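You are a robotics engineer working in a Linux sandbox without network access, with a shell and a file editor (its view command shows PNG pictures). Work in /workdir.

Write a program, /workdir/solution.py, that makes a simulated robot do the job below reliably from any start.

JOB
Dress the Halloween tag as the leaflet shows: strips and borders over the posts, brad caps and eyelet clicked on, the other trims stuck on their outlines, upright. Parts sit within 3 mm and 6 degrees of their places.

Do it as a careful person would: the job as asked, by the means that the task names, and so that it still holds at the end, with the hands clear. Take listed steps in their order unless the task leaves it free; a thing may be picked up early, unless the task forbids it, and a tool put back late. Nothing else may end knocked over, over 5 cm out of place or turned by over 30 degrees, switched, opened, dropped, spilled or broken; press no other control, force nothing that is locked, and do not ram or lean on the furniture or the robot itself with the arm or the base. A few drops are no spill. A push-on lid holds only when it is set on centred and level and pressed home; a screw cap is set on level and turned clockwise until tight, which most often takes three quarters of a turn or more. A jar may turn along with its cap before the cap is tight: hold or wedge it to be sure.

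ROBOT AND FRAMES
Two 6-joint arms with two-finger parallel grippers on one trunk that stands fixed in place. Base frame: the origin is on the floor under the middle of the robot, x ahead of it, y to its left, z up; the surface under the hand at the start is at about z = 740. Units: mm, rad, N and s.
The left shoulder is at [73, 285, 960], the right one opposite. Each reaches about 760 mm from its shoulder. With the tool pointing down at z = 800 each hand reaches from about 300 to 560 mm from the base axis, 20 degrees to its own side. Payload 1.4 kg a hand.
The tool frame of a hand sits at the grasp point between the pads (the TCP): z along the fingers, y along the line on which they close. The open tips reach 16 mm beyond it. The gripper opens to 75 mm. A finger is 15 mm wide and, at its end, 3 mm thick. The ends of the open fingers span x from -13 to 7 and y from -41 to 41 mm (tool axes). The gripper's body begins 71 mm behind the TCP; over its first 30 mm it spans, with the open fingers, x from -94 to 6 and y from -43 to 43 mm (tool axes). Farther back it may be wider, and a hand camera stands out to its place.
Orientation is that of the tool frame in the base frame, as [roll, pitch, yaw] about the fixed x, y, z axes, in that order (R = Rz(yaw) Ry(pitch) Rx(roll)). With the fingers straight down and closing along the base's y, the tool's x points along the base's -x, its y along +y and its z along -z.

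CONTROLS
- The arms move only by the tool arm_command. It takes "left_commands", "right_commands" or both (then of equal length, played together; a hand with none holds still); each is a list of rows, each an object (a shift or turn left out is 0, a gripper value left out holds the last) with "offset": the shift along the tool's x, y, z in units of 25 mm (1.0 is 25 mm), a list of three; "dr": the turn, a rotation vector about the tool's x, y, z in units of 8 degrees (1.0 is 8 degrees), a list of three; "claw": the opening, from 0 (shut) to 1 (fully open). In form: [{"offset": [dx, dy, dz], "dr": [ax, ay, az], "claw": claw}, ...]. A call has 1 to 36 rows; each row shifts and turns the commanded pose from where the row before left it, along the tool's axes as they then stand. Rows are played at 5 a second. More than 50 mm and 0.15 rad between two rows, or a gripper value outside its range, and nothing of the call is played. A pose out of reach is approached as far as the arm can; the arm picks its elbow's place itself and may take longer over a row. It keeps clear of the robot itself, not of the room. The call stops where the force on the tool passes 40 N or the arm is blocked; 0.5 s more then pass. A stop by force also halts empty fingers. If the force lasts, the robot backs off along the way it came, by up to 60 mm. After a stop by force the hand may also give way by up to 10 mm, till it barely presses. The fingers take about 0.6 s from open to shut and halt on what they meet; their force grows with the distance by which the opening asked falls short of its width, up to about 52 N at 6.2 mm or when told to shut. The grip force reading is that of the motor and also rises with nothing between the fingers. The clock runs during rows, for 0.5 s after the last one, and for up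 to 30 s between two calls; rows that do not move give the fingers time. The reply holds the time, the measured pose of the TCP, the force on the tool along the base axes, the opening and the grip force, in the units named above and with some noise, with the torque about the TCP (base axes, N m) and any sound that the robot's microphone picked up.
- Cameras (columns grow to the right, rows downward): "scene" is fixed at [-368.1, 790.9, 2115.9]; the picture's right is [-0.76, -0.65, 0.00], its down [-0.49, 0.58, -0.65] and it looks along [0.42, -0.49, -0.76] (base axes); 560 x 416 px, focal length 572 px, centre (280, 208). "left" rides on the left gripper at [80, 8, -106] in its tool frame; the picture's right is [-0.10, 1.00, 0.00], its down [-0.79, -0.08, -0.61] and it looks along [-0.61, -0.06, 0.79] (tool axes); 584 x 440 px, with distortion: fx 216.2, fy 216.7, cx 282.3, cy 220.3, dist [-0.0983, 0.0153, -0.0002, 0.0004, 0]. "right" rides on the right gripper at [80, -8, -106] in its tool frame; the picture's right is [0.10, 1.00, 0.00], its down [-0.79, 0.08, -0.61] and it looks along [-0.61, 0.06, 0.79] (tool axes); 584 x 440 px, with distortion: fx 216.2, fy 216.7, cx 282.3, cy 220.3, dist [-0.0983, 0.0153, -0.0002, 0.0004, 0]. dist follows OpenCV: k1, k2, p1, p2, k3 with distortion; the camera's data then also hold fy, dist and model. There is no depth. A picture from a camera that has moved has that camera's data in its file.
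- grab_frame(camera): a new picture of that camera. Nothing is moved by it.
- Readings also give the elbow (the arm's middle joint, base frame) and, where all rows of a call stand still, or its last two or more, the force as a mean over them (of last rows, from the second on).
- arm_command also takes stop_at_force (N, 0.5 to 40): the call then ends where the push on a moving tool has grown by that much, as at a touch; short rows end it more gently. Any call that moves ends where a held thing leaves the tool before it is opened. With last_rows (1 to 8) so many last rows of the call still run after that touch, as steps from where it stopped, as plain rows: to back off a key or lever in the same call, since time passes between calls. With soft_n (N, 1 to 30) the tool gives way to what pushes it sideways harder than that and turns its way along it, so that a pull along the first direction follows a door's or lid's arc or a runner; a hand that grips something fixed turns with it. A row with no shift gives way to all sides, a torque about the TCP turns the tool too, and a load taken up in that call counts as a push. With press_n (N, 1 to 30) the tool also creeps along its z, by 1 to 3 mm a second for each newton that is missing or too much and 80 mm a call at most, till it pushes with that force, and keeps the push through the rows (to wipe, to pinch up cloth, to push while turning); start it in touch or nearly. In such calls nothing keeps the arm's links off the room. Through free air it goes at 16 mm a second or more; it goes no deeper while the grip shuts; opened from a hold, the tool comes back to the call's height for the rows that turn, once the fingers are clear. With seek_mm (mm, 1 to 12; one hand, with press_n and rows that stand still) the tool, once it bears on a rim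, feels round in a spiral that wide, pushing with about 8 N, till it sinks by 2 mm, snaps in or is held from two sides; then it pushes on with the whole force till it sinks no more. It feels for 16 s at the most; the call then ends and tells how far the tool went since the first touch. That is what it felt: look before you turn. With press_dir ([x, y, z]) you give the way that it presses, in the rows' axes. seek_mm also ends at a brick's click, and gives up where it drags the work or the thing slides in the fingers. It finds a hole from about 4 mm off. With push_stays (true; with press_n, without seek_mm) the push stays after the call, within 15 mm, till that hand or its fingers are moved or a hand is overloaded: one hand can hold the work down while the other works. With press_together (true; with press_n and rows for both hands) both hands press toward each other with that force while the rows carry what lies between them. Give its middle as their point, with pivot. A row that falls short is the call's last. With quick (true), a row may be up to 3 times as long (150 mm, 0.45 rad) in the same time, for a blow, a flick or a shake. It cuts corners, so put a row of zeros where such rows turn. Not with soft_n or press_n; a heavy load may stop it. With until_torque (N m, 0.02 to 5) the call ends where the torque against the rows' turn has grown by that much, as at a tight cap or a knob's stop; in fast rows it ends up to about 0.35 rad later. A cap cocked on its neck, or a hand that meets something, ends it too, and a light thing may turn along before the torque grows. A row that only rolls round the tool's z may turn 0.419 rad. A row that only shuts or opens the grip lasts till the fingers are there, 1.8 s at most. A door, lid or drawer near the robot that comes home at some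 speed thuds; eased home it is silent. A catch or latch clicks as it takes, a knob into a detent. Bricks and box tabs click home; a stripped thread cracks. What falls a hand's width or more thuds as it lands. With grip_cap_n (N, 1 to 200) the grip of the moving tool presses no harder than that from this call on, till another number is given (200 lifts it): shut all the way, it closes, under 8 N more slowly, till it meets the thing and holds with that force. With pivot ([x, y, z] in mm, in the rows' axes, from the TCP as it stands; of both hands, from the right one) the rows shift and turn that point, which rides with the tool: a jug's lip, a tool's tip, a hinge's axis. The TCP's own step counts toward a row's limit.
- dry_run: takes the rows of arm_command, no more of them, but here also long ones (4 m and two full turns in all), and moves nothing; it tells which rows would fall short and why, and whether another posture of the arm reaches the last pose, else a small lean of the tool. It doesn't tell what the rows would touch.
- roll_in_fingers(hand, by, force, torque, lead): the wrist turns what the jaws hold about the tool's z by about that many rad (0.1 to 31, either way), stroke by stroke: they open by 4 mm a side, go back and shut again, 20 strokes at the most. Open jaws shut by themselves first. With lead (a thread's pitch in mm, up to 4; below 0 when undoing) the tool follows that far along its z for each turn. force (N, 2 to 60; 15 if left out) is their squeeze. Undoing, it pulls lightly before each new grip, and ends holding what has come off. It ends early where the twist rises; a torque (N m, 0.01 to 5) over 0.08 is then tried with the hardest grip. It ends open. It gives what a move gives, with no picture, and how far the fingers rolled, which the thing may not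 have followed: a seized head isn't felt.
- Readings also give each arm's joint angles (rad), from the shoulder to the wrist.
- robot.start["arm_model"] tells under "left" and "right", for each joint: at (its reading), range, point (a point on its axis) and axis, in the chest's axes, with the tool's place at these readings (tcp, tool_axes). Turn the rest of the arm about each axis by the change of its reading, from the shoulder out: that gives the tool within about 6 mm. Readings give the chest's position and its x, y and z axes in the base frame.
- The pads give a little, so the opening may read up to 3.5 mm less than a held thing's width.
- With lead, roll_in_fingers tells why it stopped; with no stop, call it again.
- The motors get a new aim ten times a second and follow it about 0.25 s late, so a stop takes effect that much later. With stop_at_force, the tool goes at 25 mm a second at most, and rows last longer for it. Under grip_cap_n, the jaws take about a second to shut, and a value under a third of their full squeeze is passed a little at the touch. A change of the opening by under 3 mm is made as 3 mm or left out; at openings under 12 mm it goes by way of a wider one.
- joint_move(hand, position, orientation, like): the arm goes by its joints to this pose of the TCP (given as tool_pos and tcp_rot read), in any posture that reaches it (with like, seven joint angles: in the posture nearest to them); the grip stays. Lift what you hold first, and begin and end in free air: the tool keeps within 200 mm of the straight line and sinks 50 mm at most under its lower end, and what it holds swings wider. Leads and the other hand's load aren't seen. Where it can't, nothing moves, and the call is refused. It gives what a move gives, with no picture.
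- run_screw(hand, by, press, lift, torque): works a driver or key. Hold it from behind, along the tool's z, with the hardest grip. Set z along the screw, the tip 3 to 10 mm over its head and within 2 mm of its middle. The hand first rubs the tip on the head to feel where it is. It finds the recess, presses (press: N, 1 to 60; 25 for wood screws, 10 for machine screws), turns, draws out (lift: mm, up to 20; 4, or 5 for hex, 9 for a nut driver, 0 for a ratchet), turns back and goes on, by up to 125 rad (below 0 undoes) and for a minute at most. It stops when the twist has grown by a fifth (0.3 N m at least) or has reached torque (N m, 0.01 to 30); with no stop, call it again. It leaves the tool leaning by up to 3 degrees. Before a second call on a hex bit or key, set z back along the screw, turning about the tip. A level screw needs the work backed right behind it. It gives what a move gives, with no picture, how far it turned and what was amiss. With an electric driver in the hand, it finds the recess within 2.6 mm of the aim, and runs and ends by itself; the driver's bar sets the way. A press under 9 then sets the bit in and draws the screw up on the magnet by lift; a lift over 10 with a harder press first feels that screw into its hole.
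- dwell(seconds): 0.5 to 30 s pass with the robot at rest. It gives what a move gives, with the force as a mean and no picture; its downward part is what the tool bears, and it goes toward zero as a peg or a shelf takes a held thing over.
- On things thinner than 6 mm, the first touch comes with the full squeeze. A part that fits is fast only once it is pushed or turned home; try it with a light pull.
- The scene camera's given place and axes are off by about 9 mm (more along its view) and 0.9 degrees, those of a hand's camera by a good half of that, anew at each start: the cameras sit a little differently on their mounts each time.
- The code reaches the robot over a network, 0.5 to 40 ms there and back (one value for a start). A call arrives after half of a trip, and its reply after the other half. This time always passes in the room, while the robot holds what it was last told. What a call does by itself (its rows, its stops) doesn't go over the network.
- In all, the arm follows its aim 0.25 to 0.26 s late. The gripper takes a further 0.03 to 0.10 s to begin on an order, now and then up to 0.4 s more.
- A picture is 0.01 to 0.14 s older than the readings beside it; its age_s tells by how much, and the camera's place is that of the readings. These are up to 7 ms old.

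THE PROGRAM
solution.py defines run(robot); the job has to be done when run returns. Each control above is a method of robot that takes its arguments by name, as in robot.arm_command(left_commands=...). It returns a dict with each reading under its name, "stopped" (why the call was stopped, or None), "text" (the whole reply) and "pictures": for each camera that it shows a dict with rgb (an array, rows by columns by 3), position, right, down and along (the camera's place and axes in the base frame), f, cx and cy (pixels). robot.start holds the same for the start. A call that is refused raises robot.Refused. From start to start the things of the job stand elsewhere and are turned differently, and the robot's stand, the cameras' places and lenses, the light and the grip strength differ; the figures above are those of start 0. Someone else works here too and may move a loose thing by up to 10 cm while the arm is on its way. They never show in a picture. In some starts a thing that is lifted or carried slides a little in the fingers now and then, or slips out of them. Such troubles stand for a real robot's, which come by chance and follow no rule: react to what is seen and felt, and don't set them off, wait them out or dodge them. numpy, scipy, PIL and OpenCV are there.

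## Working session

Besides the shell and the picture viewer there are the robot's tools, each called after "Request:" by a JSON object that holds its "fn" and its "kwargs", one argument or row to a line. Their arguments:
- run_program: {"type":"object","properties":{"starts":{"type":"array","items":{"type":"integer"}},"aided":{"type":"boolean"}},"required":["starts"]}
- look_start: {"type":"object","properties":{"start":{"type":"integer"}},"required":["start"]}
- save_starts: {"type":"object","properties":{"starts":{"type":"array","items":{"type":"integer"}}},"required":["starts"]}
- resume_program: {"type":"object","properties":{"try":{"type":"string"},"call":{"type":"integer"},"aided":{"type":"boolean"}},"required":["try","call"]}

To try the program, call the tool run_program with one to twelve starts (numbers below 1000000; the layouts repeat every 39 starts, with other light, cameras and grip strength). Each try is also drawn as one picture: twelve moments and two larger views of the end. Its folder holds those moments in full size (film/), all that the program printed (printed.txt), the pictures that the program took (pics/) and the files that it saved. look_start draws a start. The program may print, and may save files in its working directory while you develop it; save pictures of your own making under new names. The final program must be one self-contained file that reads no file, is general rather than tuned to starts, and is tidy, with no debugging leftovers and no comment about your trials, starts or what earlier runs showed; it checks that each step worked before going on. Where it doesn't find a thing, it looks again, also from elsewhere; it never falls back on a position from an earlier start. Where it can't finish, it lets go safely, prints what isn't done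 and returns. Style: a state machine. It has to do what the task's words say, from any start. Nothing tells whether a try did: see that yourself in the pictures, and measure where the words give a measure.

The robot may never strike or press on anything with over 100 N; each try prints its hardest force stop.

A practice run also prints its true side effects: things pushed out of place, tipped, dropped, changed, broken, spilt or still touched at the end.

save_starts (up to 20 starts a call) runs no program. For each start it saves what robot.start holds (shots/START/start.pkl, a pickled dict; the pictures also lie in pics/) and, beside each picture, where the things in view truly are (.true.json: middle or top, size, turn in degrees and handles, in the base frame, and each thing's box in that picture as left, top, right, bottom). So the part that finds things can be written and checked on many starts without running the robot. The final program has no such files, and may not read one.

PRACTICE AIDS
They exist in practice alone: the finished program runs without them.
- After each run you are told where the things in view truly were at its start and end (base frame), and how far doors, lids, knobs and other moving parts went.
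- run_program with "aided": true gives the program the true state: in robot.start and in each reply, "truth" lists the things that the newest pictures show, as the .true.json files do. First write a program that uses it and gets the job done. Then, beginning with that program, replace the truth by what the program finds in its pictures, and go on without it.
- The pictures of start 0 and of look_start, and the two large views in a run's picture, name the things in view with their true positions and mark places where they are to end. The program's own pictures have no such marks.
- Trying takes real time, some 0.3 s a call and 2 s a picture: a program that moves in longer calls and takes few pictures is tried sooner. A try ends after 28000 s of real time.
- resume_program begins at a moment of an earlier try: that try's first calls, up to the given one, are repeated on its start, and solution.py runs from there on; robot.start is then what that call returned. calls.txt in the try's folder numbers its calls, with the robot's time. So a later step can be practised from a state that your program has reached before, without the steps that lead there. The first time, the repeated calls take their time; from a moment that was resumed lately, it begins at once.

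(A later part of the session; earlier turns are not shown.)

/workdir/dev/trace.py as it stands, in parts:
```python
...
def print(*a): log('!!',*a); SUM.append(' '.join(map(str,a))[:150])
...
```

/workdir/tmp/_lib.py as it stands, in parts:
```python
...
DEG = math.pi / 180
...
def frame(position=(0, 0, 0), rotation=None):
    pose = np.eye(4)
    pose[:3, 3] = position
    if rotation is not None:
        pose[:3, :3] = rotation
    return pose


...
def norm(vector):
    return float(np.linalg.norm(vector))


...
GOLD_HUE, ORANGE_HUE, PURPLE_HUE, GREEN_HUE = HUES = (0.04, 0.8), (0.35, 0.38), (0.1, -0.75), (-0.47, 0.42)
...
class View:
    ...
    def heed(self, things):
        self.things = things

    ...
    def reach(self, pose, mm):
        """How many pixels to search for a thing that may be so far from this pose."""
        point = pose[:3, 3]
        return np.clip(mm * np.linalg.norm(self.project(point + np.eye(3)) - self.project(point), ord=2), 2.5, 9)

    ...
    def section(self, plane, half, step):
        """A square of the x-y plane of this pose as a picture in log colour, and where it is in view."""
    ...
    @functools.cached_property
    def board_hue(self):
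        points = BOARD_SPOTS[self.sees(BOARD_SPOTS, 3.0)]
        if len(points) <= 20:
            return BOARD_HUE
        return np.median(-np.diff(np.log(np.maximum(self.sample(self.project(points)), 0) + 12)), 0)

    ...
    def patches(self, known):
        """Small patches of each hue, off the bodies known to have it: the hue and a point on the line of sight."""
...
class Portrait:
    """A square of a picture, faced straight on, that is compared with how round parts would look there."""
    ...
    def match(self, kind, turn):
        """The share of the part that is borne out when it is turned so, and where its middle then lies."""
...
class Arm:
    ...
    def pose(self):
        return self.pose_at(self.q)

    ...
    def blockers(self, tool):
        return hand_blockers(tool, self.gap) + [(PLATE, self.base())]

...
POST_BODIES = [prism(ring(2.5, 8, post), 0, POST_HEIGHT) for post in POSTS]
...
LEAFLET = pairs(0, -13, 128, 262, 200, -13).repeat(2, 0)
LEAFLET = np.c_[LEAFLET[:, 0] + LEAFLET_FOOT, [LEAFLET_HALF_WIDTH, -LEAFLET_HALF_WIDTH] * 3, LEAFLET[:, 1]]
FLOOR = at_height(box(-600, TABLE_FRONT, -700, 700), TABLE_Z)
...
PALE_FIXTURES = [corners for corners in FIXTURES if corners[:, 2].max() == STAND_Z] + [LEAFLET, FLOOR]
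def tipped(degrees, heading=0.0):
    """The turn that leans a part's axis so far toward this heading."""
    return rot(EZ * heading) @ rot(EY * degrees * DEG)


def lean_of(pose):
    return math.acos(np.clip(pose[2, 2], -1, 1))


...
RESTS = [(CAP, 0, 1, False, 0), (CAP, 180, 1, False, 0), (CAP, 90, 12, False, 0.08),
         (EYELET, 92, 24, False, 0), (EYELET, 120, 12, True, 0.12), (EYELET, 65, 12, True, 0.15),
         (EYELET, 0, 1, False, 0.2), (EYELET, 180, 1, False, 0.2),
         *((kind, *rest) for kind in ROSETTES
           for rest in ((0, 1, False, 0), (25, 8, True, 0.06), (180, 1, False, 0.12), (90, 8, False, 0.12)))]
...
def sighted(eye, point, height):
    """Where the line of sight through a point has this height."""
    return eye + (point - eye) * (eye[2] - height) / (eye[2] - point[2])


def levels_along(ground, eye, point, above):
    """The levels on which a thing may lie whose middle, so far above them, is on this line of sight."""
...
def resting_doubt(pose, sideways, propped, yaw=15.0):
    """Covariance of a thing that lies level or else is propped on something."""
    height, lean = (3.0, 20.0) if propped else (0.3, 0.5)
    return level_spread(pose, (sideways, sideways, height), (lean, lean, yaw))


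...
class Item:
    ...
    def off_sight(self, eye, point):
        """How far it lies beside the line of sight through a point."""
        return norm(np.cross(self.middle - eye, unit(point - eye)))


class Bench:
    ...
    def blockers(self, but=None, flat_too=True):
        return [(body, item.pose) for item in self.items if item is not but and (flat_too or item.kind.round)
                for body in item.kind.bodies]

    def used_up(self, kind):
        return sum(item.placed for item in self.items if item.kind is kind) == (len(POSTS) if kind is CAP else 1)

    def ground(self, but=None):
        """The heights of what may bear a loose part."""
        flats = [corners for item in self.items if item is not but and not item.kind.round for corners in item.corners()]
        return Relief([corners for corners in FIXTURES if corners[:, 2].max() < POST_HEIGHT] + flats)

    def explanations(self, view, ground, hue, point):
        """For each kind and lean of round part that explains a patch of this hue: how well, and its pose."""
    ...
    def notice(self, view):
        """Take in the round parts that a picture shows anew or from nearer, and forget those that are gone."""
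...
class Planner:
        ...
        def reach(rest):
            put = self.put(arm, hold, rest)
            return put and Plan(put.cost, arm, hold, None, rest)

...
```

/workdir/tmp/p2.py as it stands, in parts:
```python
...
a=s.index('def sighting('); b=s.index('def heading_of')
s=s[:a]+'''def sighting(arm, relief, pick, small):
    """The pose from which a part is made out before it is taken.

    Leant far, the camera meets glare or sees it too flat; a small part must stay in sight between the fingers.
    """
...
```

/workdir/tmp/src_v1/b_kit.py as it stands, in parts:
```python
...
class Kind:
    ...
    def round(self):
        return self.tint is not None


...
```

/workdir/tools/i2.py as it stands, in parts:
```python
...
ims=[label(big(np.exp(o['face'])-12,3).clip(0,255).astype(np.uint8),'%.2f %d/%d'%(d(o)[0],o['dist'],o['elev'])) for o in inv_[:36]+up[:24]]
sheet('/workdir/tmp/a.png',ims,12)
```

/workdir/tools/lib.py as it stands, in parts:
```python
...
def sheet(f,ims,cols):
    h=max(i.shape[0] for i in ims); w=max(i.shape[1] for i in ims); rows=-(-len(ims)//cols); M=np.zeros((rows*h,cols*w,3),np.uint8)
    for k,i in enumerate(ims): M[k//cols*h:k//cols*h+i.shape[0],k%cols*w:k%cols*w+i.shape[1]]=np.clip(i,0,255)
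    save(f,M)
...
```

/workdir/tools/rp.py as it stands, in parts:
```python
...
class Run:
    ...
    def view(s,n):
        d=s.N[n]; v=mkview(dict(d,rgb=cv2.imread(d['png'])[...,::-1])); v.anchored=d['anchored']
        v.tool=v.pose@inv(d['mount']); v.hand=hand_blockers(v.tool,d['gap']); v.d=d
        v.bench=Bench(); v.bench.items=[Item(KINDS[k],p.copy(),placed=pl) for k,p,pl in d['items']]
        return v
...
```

View /workdir/tmp/a1.png

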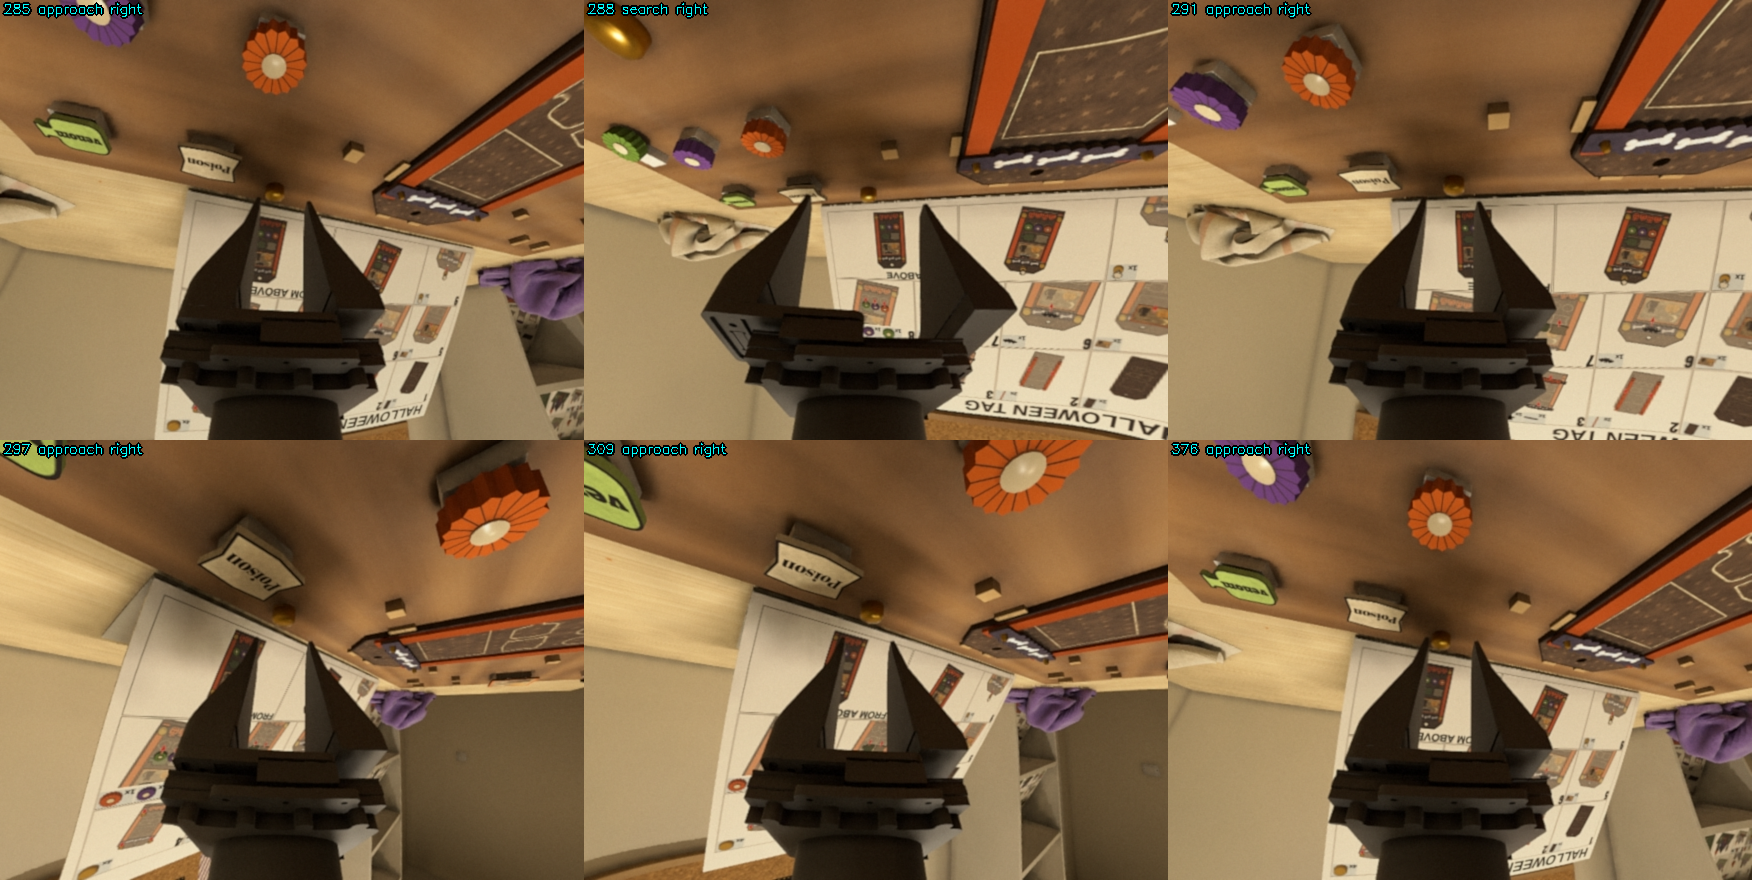

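View /workdir/tmp/a2.png

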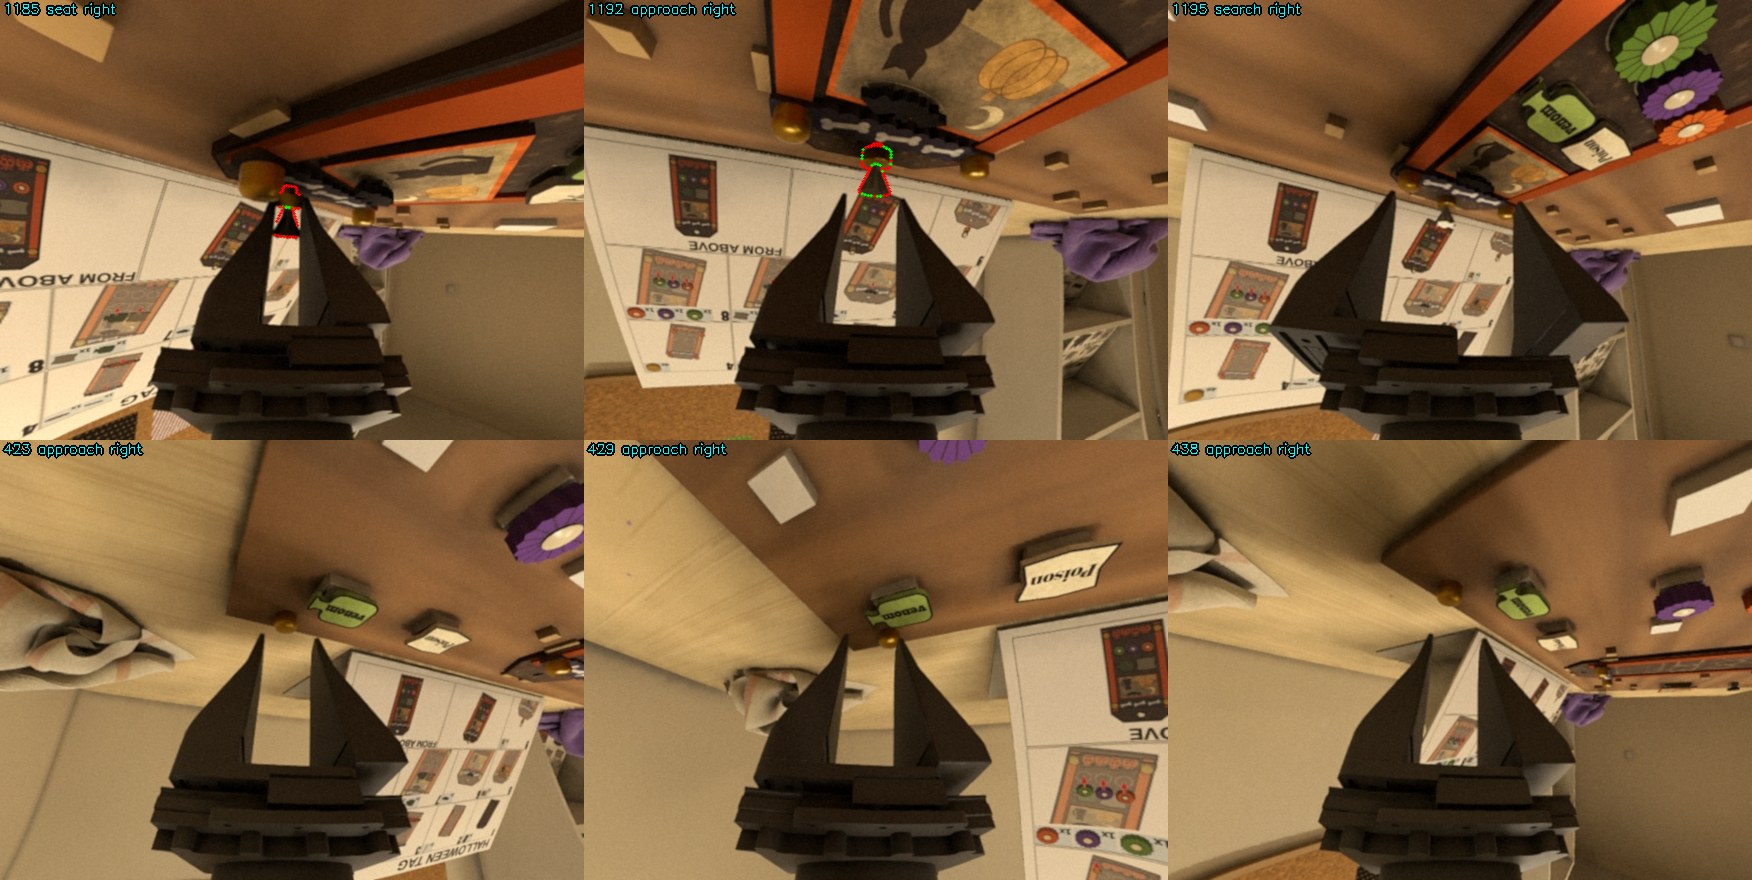

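```bash
cd /workdir/tools && cat > ../tmp/t1.py <<'EOF'
from rp import *
def test(run,ns,where):
    R=Run(run)
    for n in ns:
        v=R.view(n); b=v.bench
        item=min([i for i in b.items if i.kind.round],key=lambda i:norm(i.pose[:2,3]-where))
        known = {hue: [corners for it in b.items if it.kind.hue == hue and (it.placed or not it.kind.round)
                       for corners in it.corners()] + [LEAFLET, FLOOR] + POST_BODIES * (hue == GOLD_HUE) for hue in HUES}
        v.heed([]); P=v.patches(known); eye=v.pose[:3,3]
        near=[(round(item.off_sight(eye,p),1),p) for h,p in P if h==GOLD_HUE and item.off_sight(eye,p)<25]
        print(n,item.kind.name,item.pose[:3,3].round(1),'patches',near, 'board_hue',v.board_hue.round(2))
        for _,p in near or [(0,item.middle)]:
            v.heed(b.blockers(but=item,flat_too=False))
            r=b.explanations(v,b.ground(),GOLD_HUE,p)
            print('    ',{(k[0].name,k[1]):(round(m,2),q[:3,3].round(1)) for k,(m,q) in r.items()})
test('052_start679',[285,291,297,303,309,315,321],(124,-137))
test('052_start688',[423,429,438,444],(132,-290))
EOF
PYTHONPATH=. python ../tmp/t1.py; grep -n "LEAFLET\|FLOOR" ../src/*.py | cut -c1-220
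```

```text
../src/e_room.py:17:LEAFLET_FOOT, LEAFLET_LEAN, LEAFLET_TOP, LEAFLET_HALF_WIDTH = 164, 25 * DEG, 262, 212
../src/e_room.py:18:LEAFLET = pairs(0, -13, 128, 262, 200, -13).repeat(2, 0)
../src/e_room.py:19:LEAFLET = np.c_[LEAFLET[:, 0] + LEAFLET_FOOT, [LEAFLET_HALF_WIDTH, -LEAFLET_HALF_WIDTH] * 3, LEAFLET[:, 1]]
../src/e_room.py:20:FLOOR = at_height(box(-600, TABLE_FRONT, -700, 700), TABLE_Z)
../src/e_room.py:54:        slope = np.minimum((x[x > LEAFLET_FOOT] - LEAFLET_FOOT) / math.tan(LEAFLET_LEAN) + TABLE_Z + 10, LEAFLET_TOP)
../src/e_room.py:55:        heights[np.ix_(x > LEAFLET_FOOT, abs(y) < LEAFLET_HALF_WIDTH)] = slope[:, None]
../src/f_bench.py:10:PALE_FIXTURES = [corners for corners in FIXTURES if corners[:, 2].max() == STAND_Z] + [LEAFLET, FLOOR]
../src/f_bench.py:162:                       for corners in item.corners()] + [LEAFLET, FLOOR] + POST_BODIES * (hue == GOLD_HUE) for hue in HUES}Traceback (most recent call last):
  File "/workdir/tools/../tmp/t1.py", line 1, in <module>
    from rp import *
  File "/workdir/tools/rp.py", line 1, in <module>
    from lib import *
  File "/workdir/tools/lib.py", line 5, in <module>
    exec(compile(src,'/workdir/tmp/_lib.py','exec'))
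    ~~~~^^^^^^^^^^^^^^^^^^^^^^^^^^^^^^^^^^^^^^^^^^^^
  File "/workdir/tmp/_lib.py", line 16, in <module>
    import cv2
ModuleNotFoundError: No module named 'cv2'
```

```bash
cd /workdir/tools && echo $PYTHONPATH; cp ../tmp/t1.py t1.py && python t1.py
```

```text
285 brad cap [ 123.6 -136.7   -5.1] patches [(1.5, array([ 127.5, -135. ,    0. ]))] board_hue [0.32 0.47]
     {}
291 brad cap [ 125.3 -137.5   -5. ] patches [(0.4, array([ 127.5, -137.5,    0. ]))] board_hue [0.33 0.48]
     {}
297 brad cap [ 125.3 -137.5   -5. ] patches [(1.9, array([ 125., -135.,    0.]))] board_hue [0.31 0.44]
     {}
303 brad cap [ 125.1 -136.7   -5. ] patches [(3.0, array([ 120., -135.,    0.]))] board_hue [0.32 0.47]
     {}
309 brad cap [ 124.3 -137.8   -5. ] patches [(1.0, array([ 127.5, -135. ,    0. ]))] board_hue [0.31 0.45]
     {}
315 brad cap [ 125.5 -137.6   -5. ] patches [(0.2, array([ 127.5, -137.5,    0. ]))] board_hue [0.33 0.46]
     {}
321 brad cap [ 124.9 -137.3   -5. ] patches [(0.6, array([ 127.5, -132.5,    0. ]))] board_hue [0.3  0.42]
     {}
423 brad cap [ 131.5 -293.2   -5. ] patches [(2.4, array([ 135., -290.,    0.]))] board_hue [0.34 0.48]
     {}
429 brad cap [ 132.  -293.8   -5. ] patches [(1.6, array([ 132.5, -292.5,    0. ]))] board_hue [0.36 0.49]
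     {}
438 brad cap [ 132.2 -287.2   -5.1] patches [(6.5, array([ 132.5, -295. ,    0. ]))] board_hue [0.34 0.46]
     {}
444 brad cap [ 133.  -288.1   -5. ] patches [(1.2, array([ 132.5, -287.5,    0. ]))] board_hue [0.35 0.49]
     {('brad cap', 0): (np.float64(0.95), array([ 132.1, -289.2,   -5.1]))}
```

```bash
cd /workdir/tools && cat > t2.py <<'EOF'
from rp import *
def expl(self, view, ground, hue, point, ims):
    eye, guesses, results = view.pose[:3, 3], [], {}
    pale = PALE_FIXTURES + [corners for item in self.items if not item.kind.round for corners in item.corners()]
    for level in levels_along(ground, eye, point, 7):
        portrait = Portrait(view, sighted(eye, point, level + 7), hue, pale)
        image, seen = view.section(portrait.plane, 31, portrait.STEP)
        ims.append(np.hstack([np.clip(np.exp(image)-12,0,255)[...,::-1], np.repeat((portrait.evidence[...,:1]+1)*127,3,2)]).astype(np.uint8))
        print('    level',level,'seen %.2f'%portrait.share_seen)
        for kind, lean, count, propped, handicap in RESTS:
            if kind.hue == hue and not self.used_up(kind):
                turns = [tipped(lean, 2 * math.pi * k / count) for k in range(count)]
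                share, middle, turn = max(((*portrait.match(kind, turn), turn) for turn in turns), key=first)
                middle = sighted(eye, middle, level + ((kind.middle - kind.corners) @ turn[2]).max())
                guesses.append((share - handicap, kind, lean, frame(middle - turn @ kind.middle, turn), propped))
    for merit, kind, lean, guess, propped in guesses:
        fit = view.fit(kind.shape, guess, resting_doubt(guess, 2.0, propped), view.reach(guess, 2.0))
        if merit>max(map(first,guesses))-0.15: print('      ',kind.name,lean,'share %.2f fit %.2f/%d sum %.2f'%(merit,fit.score,fit.count,merit+.5*fit.score),fit.pose[:3,3].round(1))
ims=[]
def test(run,ns,where):
    R=Run(run)
    for n in ns:
        v=R.view(n); b=v.bench
        item=min([i for i in b.items if i.kind.round],key=lambda i:norm(i.pose[:2,3]-where))
        print(n)
        v.heed(b.blockers(but=item,flat_too=False))
        expl(b,v,b.ground(),GOLD_HUE,item.middle,ims)
test('052_start679',[285,291,297,303,309,315,321],(124,-137))
test('052_start688',[423,429,438,444],(132,-290))
ims=[cv2.resize(i,None,fx=3,fy=3,interpolation=cv2.INTER_NEAREST) for i in ims]
sheet('/workdir/tmp/a.png',ims,3)
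EOF
python t2.py
```

```text
285
    level -5.0 seen 0.94
       brad cap 0 share 0.34 fit 0.25/5 sum 0.46 [ 129.4 -135.4   -5. ]
       brad cap 180 share 0.25 fit 0.17/6 sum 0.33 [ 126.5 -135.9    7. ]
       brad cap 90 share 0.27 fit 0.25/5 sum 0.39 [ 121.9 -142.5    2.8]
       eyelet 92 share 0.21 fit 0.14/5 sum 0.28 [ 120.1 -136.3    4.3]
       eyelet 65 share 0.22 fit 0.21/10 sum 0.32 [ 121.8 -141.6    2.7]
       eyelet 0 share 0.21 fit 0.12/5 sum 0.28 [ 126.8 -137.6   -0.5]
291
    level -5.0 seen 1.00
       brad cap 0 share 0.33 fit 0.64/14 sum 0.65 [ 123.2 -137.1   -5.1]
       brad cap 90 share 0.25 fit 0.48/11 sum 0.49 [ 119.8 -131.8    2.7]
       eyelet 92 share 0.20 fit 0.20/10 sum 0.30 [ 118.9 -138.4    4.3]
297
    level -5.0 seen 1.00
       brad cap 0 share 0.48 fit 0.76/19 sum 0.86 [ 123.2 -138.2   -5.1]
       brad cap 90 share 0.37 fit 0.50/13 sum 0.62 [ 119.9 -149.     2.6]
303
    level -5.0 seen 1.00
       brad cap 0 share 0.52 fit 0.69/18 sum 0.86 [ 122.3 -136.2   -5. ]
       brad cap 180 share 0.46 fit 0.52/14 sum 0.72 [ 117.1 -134.1    6.8]
       brad cap 90 share 0.39 fit 0.48/13 sum 0.63 [ 120.8 -130.2    2.7]
309
    level -5.0 seen 1.00
       brad cap 0 share 0.44 fit 0.64/16 sum 0.76 [ 122.9 -138.2   -5.1]
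       brad cap 90 share 0.32 fit 0.52/14 sum 0.58 [ 120.3 -145.6    2.6]
315
    level -5.0 seen 1.00
       brad cap 0 share 0.38 fit 0.60/12 sum 0.68 [ 123.1 -137.5   -5.1]
       brad cap 180 share 0.23 fit 0.33/12 sum 0.39 [ 121.5 -136.5    6.9]
       brad cap 90 share 0.30 fit 0.48/10 sum 0.54 [ 119.9 -133.1    2.7]
321
    level -5.0 seen 1.00
       brad cap 0 share 0.38 fit 0.54/14 sum 0.65 [ 123.5 -138.4   -5.3]
       brad cap 180 share 0.37 fit 0.52/14 sum 0.63 [ 120.  -145.     6.7]
       brad cap 90 share 0.45 fit 0.30/13 sum 0.60 [ 118.1 -147.5    2.9]
       eyelet 92 share 0.39 fit 0.17/11 sum 0.48 [ 112.4 -157.1    4.2]
423
    level -5.0 seen 1.00
       eyelet 65 share 0.59 fit 0.12/7 sum 0.65 [ 129.8 -294.8    5. ]
       eyelet 0 share 0.70 fit 0.14/8 sum 0.77 [ 135.9 -289.1   -0.5]
429
    level -5.0 seen 0.90
       brad cap 0 share 0.37 fit 0.61/11 sum 0.68 [ 130.6 -287.1   -5.1]
       brad cap 180 share 0.39 fit 0.39/11 sum 0.59 [ 129.9 -285.4    7. ]
       brad cap 90 share 0.30 fit 0.24/4 sum 0.41 [ 131.6 -282.6    2.8]
       eyelet 92 share 0.32 fit 0.18/7 sum 0.41 [ 120.1 -285.2    4.2]
438
    level -5.0 seen 1.00
       brad cap 0 share 0.75 fit 0.47/14 sum 0.98 [ 130.6 -296.2   -5.1]
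       brad cap 90 share 0.64 fit 0.38/11 sum 0.83 [ 126.9 -293.2    2.7]
444
    level -5.0 seen 1.00
       brad cap 0 share 0.64 fit 0.67/16 sum 0.98 [ 132.  -289.3   -5.1]
       brad cap 90 share 0.56 fit 0.54/13 sum 0.83 [ 129.5 -285.     2.7]
```

View /workdir/tmp/a.png

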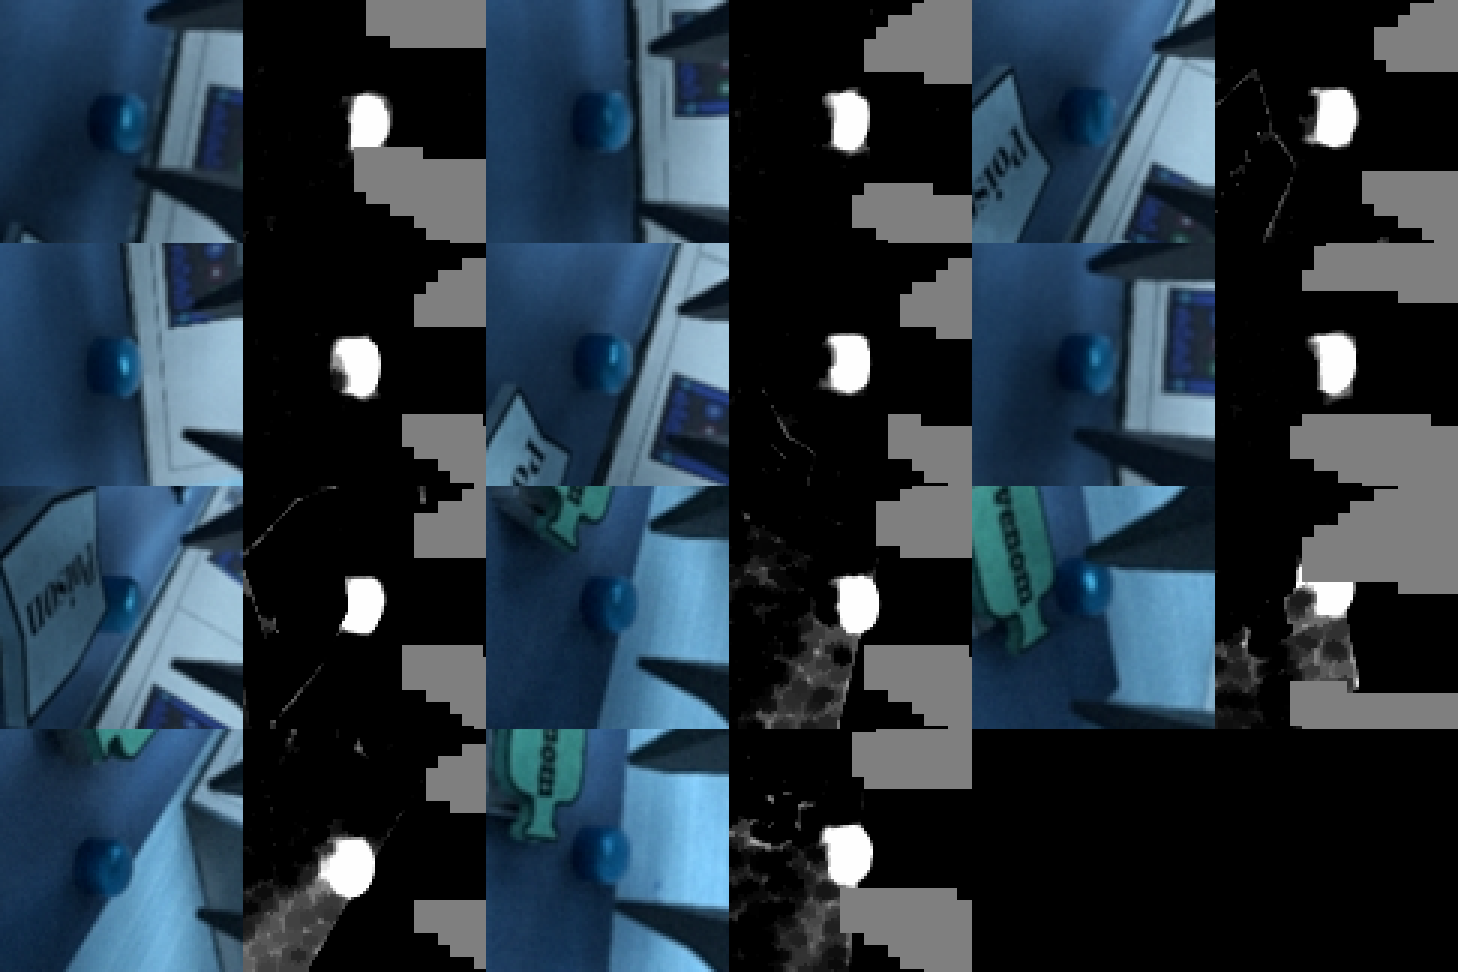

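```bash
cd /workdir/tools && cat > t3.py <<'EOF'
from rp import *
import re,os
from multiprocessing import Pool
def one(d):
    out=[]
    try: R=Run(os.path.basename(d))
    except Exception as e: return out
    L=open(d+'/trace.txt').read().splitlines(); n=None
    for k,l in enumerate(L):
        m=re.match(r'\s+look #(\d+)',l)
        if m: n=int(m.group(1))
        m=re.match(r'\s+confirm False (brad cap|eyelet|\w+ rosette) \[([^\]]*)\]',l)
        if m and n in R.N:
            p=np.array(m.group(2).split(),float); v=R.view(n); b=v.bench
            c=[i for i in b.items if i.kind.round and not i.placed]
            if not c: continue
            item=min(c,key=lambda i:norm(i.pose[:3,3]-p)); item.distance=math.inf; b.notice(v)
            s='%s #%d %s %s lean %d there=%s'%(os.path.basename(d),n,item.kind.name,p,lean_of(item.pose)/DEG,item in b.items)
            if item in b.items and item.distance==math.inf:
                f=b.fit(v,item,resting_doubt(item.pose,3.0,False),4.0); s+=' fit %.2f/%.2f/%d -> %s'%(f.score,f.weakest,f.count,f.pose[:3,3].round(1))
            nxt=next((x for x in L[k+1:] if 'confirm True '+item.kind.name in x),'')
            out.append(s+'   | next'+nxt[17:70])
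    return out
with Pool(6) as P:
    for o in P.map(one,sorted(glob.glob('/workdir/runs/05[012]_*')+glob.glob('/workdir/runs/04[6-9]_*'))):
        for s in o: print(s)
EOF
time python t3.py
```

```text
046_start485 #43 brad cap [  46.3 -399.4  -13. ] lean 0 there=False   | next brad cap [-130.  -268.7   -5. ] lean 0 yaw 83 TRUE-e
046_start485 #46 brad cap [  39.4 -388.5  -13. ] lean 0 there=False   | next brad cap [-130.  -268.7   -5. ] lean 0 yaw 83 TRUE-e
046_start485 #138 brad cap [104.    0.    2.5] lean 0 there=True   | next
047_start510 #277 brad cap [ -19.3 -394.1  -13. ] lean 0 there=False   | next brad cap [ -48.1 -399.   -13. ] lean 0 yaw -156 
047_start510 #869 green rosette [  -8.2 -272.9   -4.9] lean 0 there=True fit 0.04/0.08/2 -> [  -8.2 -273.1   -4.9]   | next green rosette [ -22.1 -277.9   -4.9] lean 0 yaw 150 
047_start514 #179 brad cap [ -44.9 -163.    -5. ] lean 0 there=True   | next brad cap [ -44.6 -163.4   -5.1] lean 0 yaw 160 
047_start522 #553 eyelet [-193.3 -129.9   -3.7] lean 91 there=False   | next
047_start522 #561 eyelet [-192.  -129.1   -3.8] lean 91 there=False   | next
047_start522 #569 eyelet [-193.1 -129.1   -3.7] lean 91 there=False   | next
047_start524 #237 brad cap [ 76.  -50.    7.5] lean 0 there=False   | next brad cap [ 65.2 -81.3   7. ] lean 180 yaw -143 
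047_start524 #361 brad cap [ 74.4 -58.9   2.8] lean 89 there=True fit 0.00/0.00/0 -> [ 74.4 -58.9   2.8]   | next brad cap [ 75.6 -60.7  -4.9] lean 0 yaw -105 
047_start524 #371 brad cap [ 75.6 -60.7  -4.9] lean 0 there=True fit 0.00/0.22/0 -> [ 75.6 -60.7  -4.9]   | next
047_start526 #157 brad cap [-173.3   66.3   -5. ] lean 0 there=True fit 0.54/0.53/13 -> [-172.6   65.2   -5. ]   | next brad cap [-172.8   65.5   -5. ] lean 0 yaw -119 
047_start526 #163 brad cap [-172.9   65.6   -5. ] lean 0 there=False   | next brad cap [-172.8   65.5   -5. ] lean 0 yaw -119 
047_start530 #351 brad cap [-100.   -50.     7.5] lean 0 there=False   | next brad cap [-123.3  -97.     2.8] lean 90 yaw 66 
049_start550 #353 brad cap [ -91.  -180.1   -5. ] lean 0 there=True fit 0.52/0.54/14 -> [ -95.  -177.6   -5.1]   | next brad cap [ -91.5 -180.2   -5.1] lean 0 yaw -44 
049_start550 #363 brad cap [ -91.1 -180.5   -5. ] lean 0 there=True fit 0.59/0.65/16 -> [ -93.3 -179.3   -5.1]   | next brad cap [ -91.5 -180.2   -5.1] lean 0 yaw -44 
049_start555 #491 eyelet [104.    0.    1.5] lean 0 there=True fit 0.40/0.47/24 -> [103.3   0.4   1.5]   | next
049_start561 #215 brad cap [ -93.4 -224.6   -5. ] lean 0 there=False   | next brad cap [-149.4 -259.5   -5. ] lean 0 yaw 102 
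049_start562 #302 brad cap [ 123.7 -136.8   -5. ] lean 0 there=True fit 0.65/0.67/13 -> [ 123.9 -137.3   -5. ]   | next brad cap [ 123.8 -137.4   -5.1] lean 0 yaw 92 
049_start562 #308 brad cap [ 125.8 -138.3   -5.1] lean 0 there=True fit 0.64/0.57/14 -> [ 123.8 -136.9   -5.1]   | next brad cap [ 123.8 -137.4   -5.1] lean 0 yaw 92 
049_start569 #234 brad cap [  20.  -100.    -4.7] lean 0 there=True fit 0.54/0.53/13 -> [  19.8 -100.7   -4.7]   | next brad cap [  20.6 -100.5   -5.1] lean 0 yaw -114 
049_start571 #381 brad cap [-137.9 -127.1   -5. ] lean 0 there=True fit 1.00/1.00/18 -> [-137.4 -127.1   -5. ]   | next brad cap [-203.5  -55.6  -13. ] lean 0 yaw -102 
049_start581 #282 brad cap [-150.9  -69.4   -5.1] lean 0 there=False   | next brad cap [-118.1 -115.3   -5. ] lean 0 yaw 3 
050_start562 #197 eyelet [-102.8 -148.9    4.2] lean 91 there=False   | next eyelet [-101.7 -243.6    4.3] lean 92 yaw 70 
050_start589 #247 eyelet [104.    0.    1.5] lean 0 there=True fit 0.13/0.16/8 -> [104.1  -0.8   1.5]   | next
051_start627 #680 purple rosette [-59.   0.   0.] lean 0 there=False   | next purple rosette [-48.   13.2   3.9] lean 26 yaw -62 
051_start658 #421 orange rosette [   4.5 -102.8    6.6] lean 89 there=True fit 0.00/0.05/0 -> [   4.5 -102.8    6.6]   | next orange rosette [  16.2 -120.    -4.6] lean 1 yaw 80 
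051_start662 #533 eyelet [-172.3   26.9    4.2] lean 91 there=False   | next eyelet [-153.3  114.8    4.3] lean 92 yaw -102 
052_start679 #285 brad cap [ 123.6 -136.7   -5.1] lean 0 there=True fit 0.52/0.57/11 -> [ 122.8 -137.4   -5.1]   | next brad cap [ 123.3 -138.3   -5.2] lean 0 yaw 160 
052_start679 #291 brad cap [ 125.3 -137.5   -5. ] lean 0 there=True fit 0.68/0.62/15 -> [ 122.8 -137.    -5. ]   | next brad cap [ 123.3 -138.3   -5.2] lean 0 yaw 160 
052_start679 #297 brad cap [ 125.3 -137.5   -5. ] lean 0 there=True fit 0.80/0.92/20 -> [ 123.1 -138.2   -5. ]   | next brad cap [ 123.3 -138.3   -5.2] lean 0 yaw 160 
052_start679 #303 brad cap [ 125.1 -136.7   -5. ] lean 0 there=True fit 0.73/0.74/19 -> [ 122.6 -136.4   -5.1]   | next brad cap [ 123.3 -138.3   -5.2] lean 0 yaw 160 
052_start679 #309 brad cap [ 124.3 -137.8   -5. ] lean 0 there=True fit 0.64/0.75/16 -> [ 122.6 -138.4   -5. ]   | next brad cap [ 123.3 -138.3   -5.2] lean 0 yaw 160 
052_start679 #315 brad cap [ 125.5 -137.6   -5. ] lean 0 there=True fit 0.65/0.58/13 -> [ 123.  -137.5   -5. ]   | next brad cap [ 123.3 -138.3   -5.2] lean 0 yaw 160 
052_start679 #321 brad cap [ 124.9 -137.3   -5. ] lean 0 there=True fit 1.00/1.00/14 -> [ 122.8 -139.7   -5.1]   | next brad cap [ 123.3 -138.3   -5.2] lean 0 yaw 160 
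052_start679 #328 brad cap [ 124.5 -136.8   -5. ] lean 0 there=True fit 0.76/0.74/19 -> [ 123.  -136.6   -5.1]   | next brad cap [ 123.3 -138.3   -5.2] lean 0 yaw 160 
052_start679 #334 brad cap [ 123.8 -138.1   -5. ] lean 0 there=True fit 0.60/0.65/15 -> [ 122.5 -138.1   -5. ]   | next brad cap [ 123.3 -138.3   -5.2] lean 0 yaw 160 
052_start679 #340 brad cap [ 124.6 -137.6   -5. ] lean 0 there=True fit 0.55/0.57/11 -> [ 123.  -137.3   -5. ]   | next brad cap [ 123.3 -138.3   -5.2] lean 0 yaw 160 
052_start679 #346 brad cap [ 124.7 -137.4   -5. ] lean 0 there=True fit 0.87/0.94/13 -> [ 123.1 -139.8   -5.1]   | next brad cap [ 123.3 -138.3   -5.2] lean 0 yaw 160 
052_start679 #352 brad cap [ 124.7 -136.8   -5. ] lean 0 there=True fit 0.73/0.75/19 -> [ 123.7 -137.5   -5. ]   | next brad cap [ 123.3 -138.3   -5.2] lean 0 yaw 160 
052_start679 #358 brad cap [ 124.1 -138.    -5. ] lean 0 there=True fit 0.62/0.59/13 -> [ 122.3 -137.3   -5. ]   | next brad cap [ 123.3 -138.3   -5.2] lean 0 yaw 160 
052_start679 #364 brad cap [ 124.8 -137.5   -5. ] lean 0 there=True fit 0.65/0.75/17 -> [ 123.3 -138.7   -5. ]   | next brad cap [ 123.3 -138.3   -5.2] lean 0 yaw 160 
052_start679 #370 brad cap [ 124.9 -136.7   -5. ] lean 0 there=True fit 0.64/0.57/14 -> [ 123.7 -136.9   -5. ]   | next brad cap [ 123.3 -138.3   -5.2] lean 0 yaw 160 
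052_start679 #376 brad cap [ 124.8 -137.7   -5. ] lean 0 there=True fit 0.62/0.59/13 -> [ 122.8 -137.4   -5. ]   | next brad cap [ 123.3 -138.3   -5.2] lean 0 yaw 160 
052_start688 #415 brad cap [-50.5 241.7   8. ] lean 0 there=True fit 0.33/0.29/5 -> [-55.5 243.6   7.9]   | next brad cap [ 132.1 -289.2   -5.1] lean 0 yaw 29 
052_start688 #420 brad cap [ 147.1 -299.   -13.1] lean 0 there=False   | next brad cap [ 132.1 -289.2   -5.1] lean 0 yaw 29 
052_start688 #423 brad cap [ 131.5 -293.2   -5. ] lean 0 there=True fit 0.58/0.55/15 -> [ 133.1 -291.6   -5. ]   | next brad cap [ 132.1 -289.2   -5.1] lean 0 yaw 29 
052_start688 #429 brad cap [ 132.  -293.8   -5. ] lean 0 there=True fit 0.73/0.65/8 -> [ 130.6 -287.2   -5.1]   | next brad cap [ 132.1 -289.2   -5.1] lean 0 yaw 29 
052_start688 #438 brad cap [ 132.2 -287.2   -5.1] lean 0 there=True fit 0.50/0.55/14 -> [ 135.5 -290.4   -5.1]   | next brad cap [ 132.1 -289.2   -5.1] lean 0 yaw 29 
052_start688 #1192 eyelet [104.    0.    1.5] lean 0 there=True fit 0.35/0.34/18 -> [101.8  -1.    1.4]   | next
real	0m12.095s
user	0m20.470s
sys	0m0.310s
```

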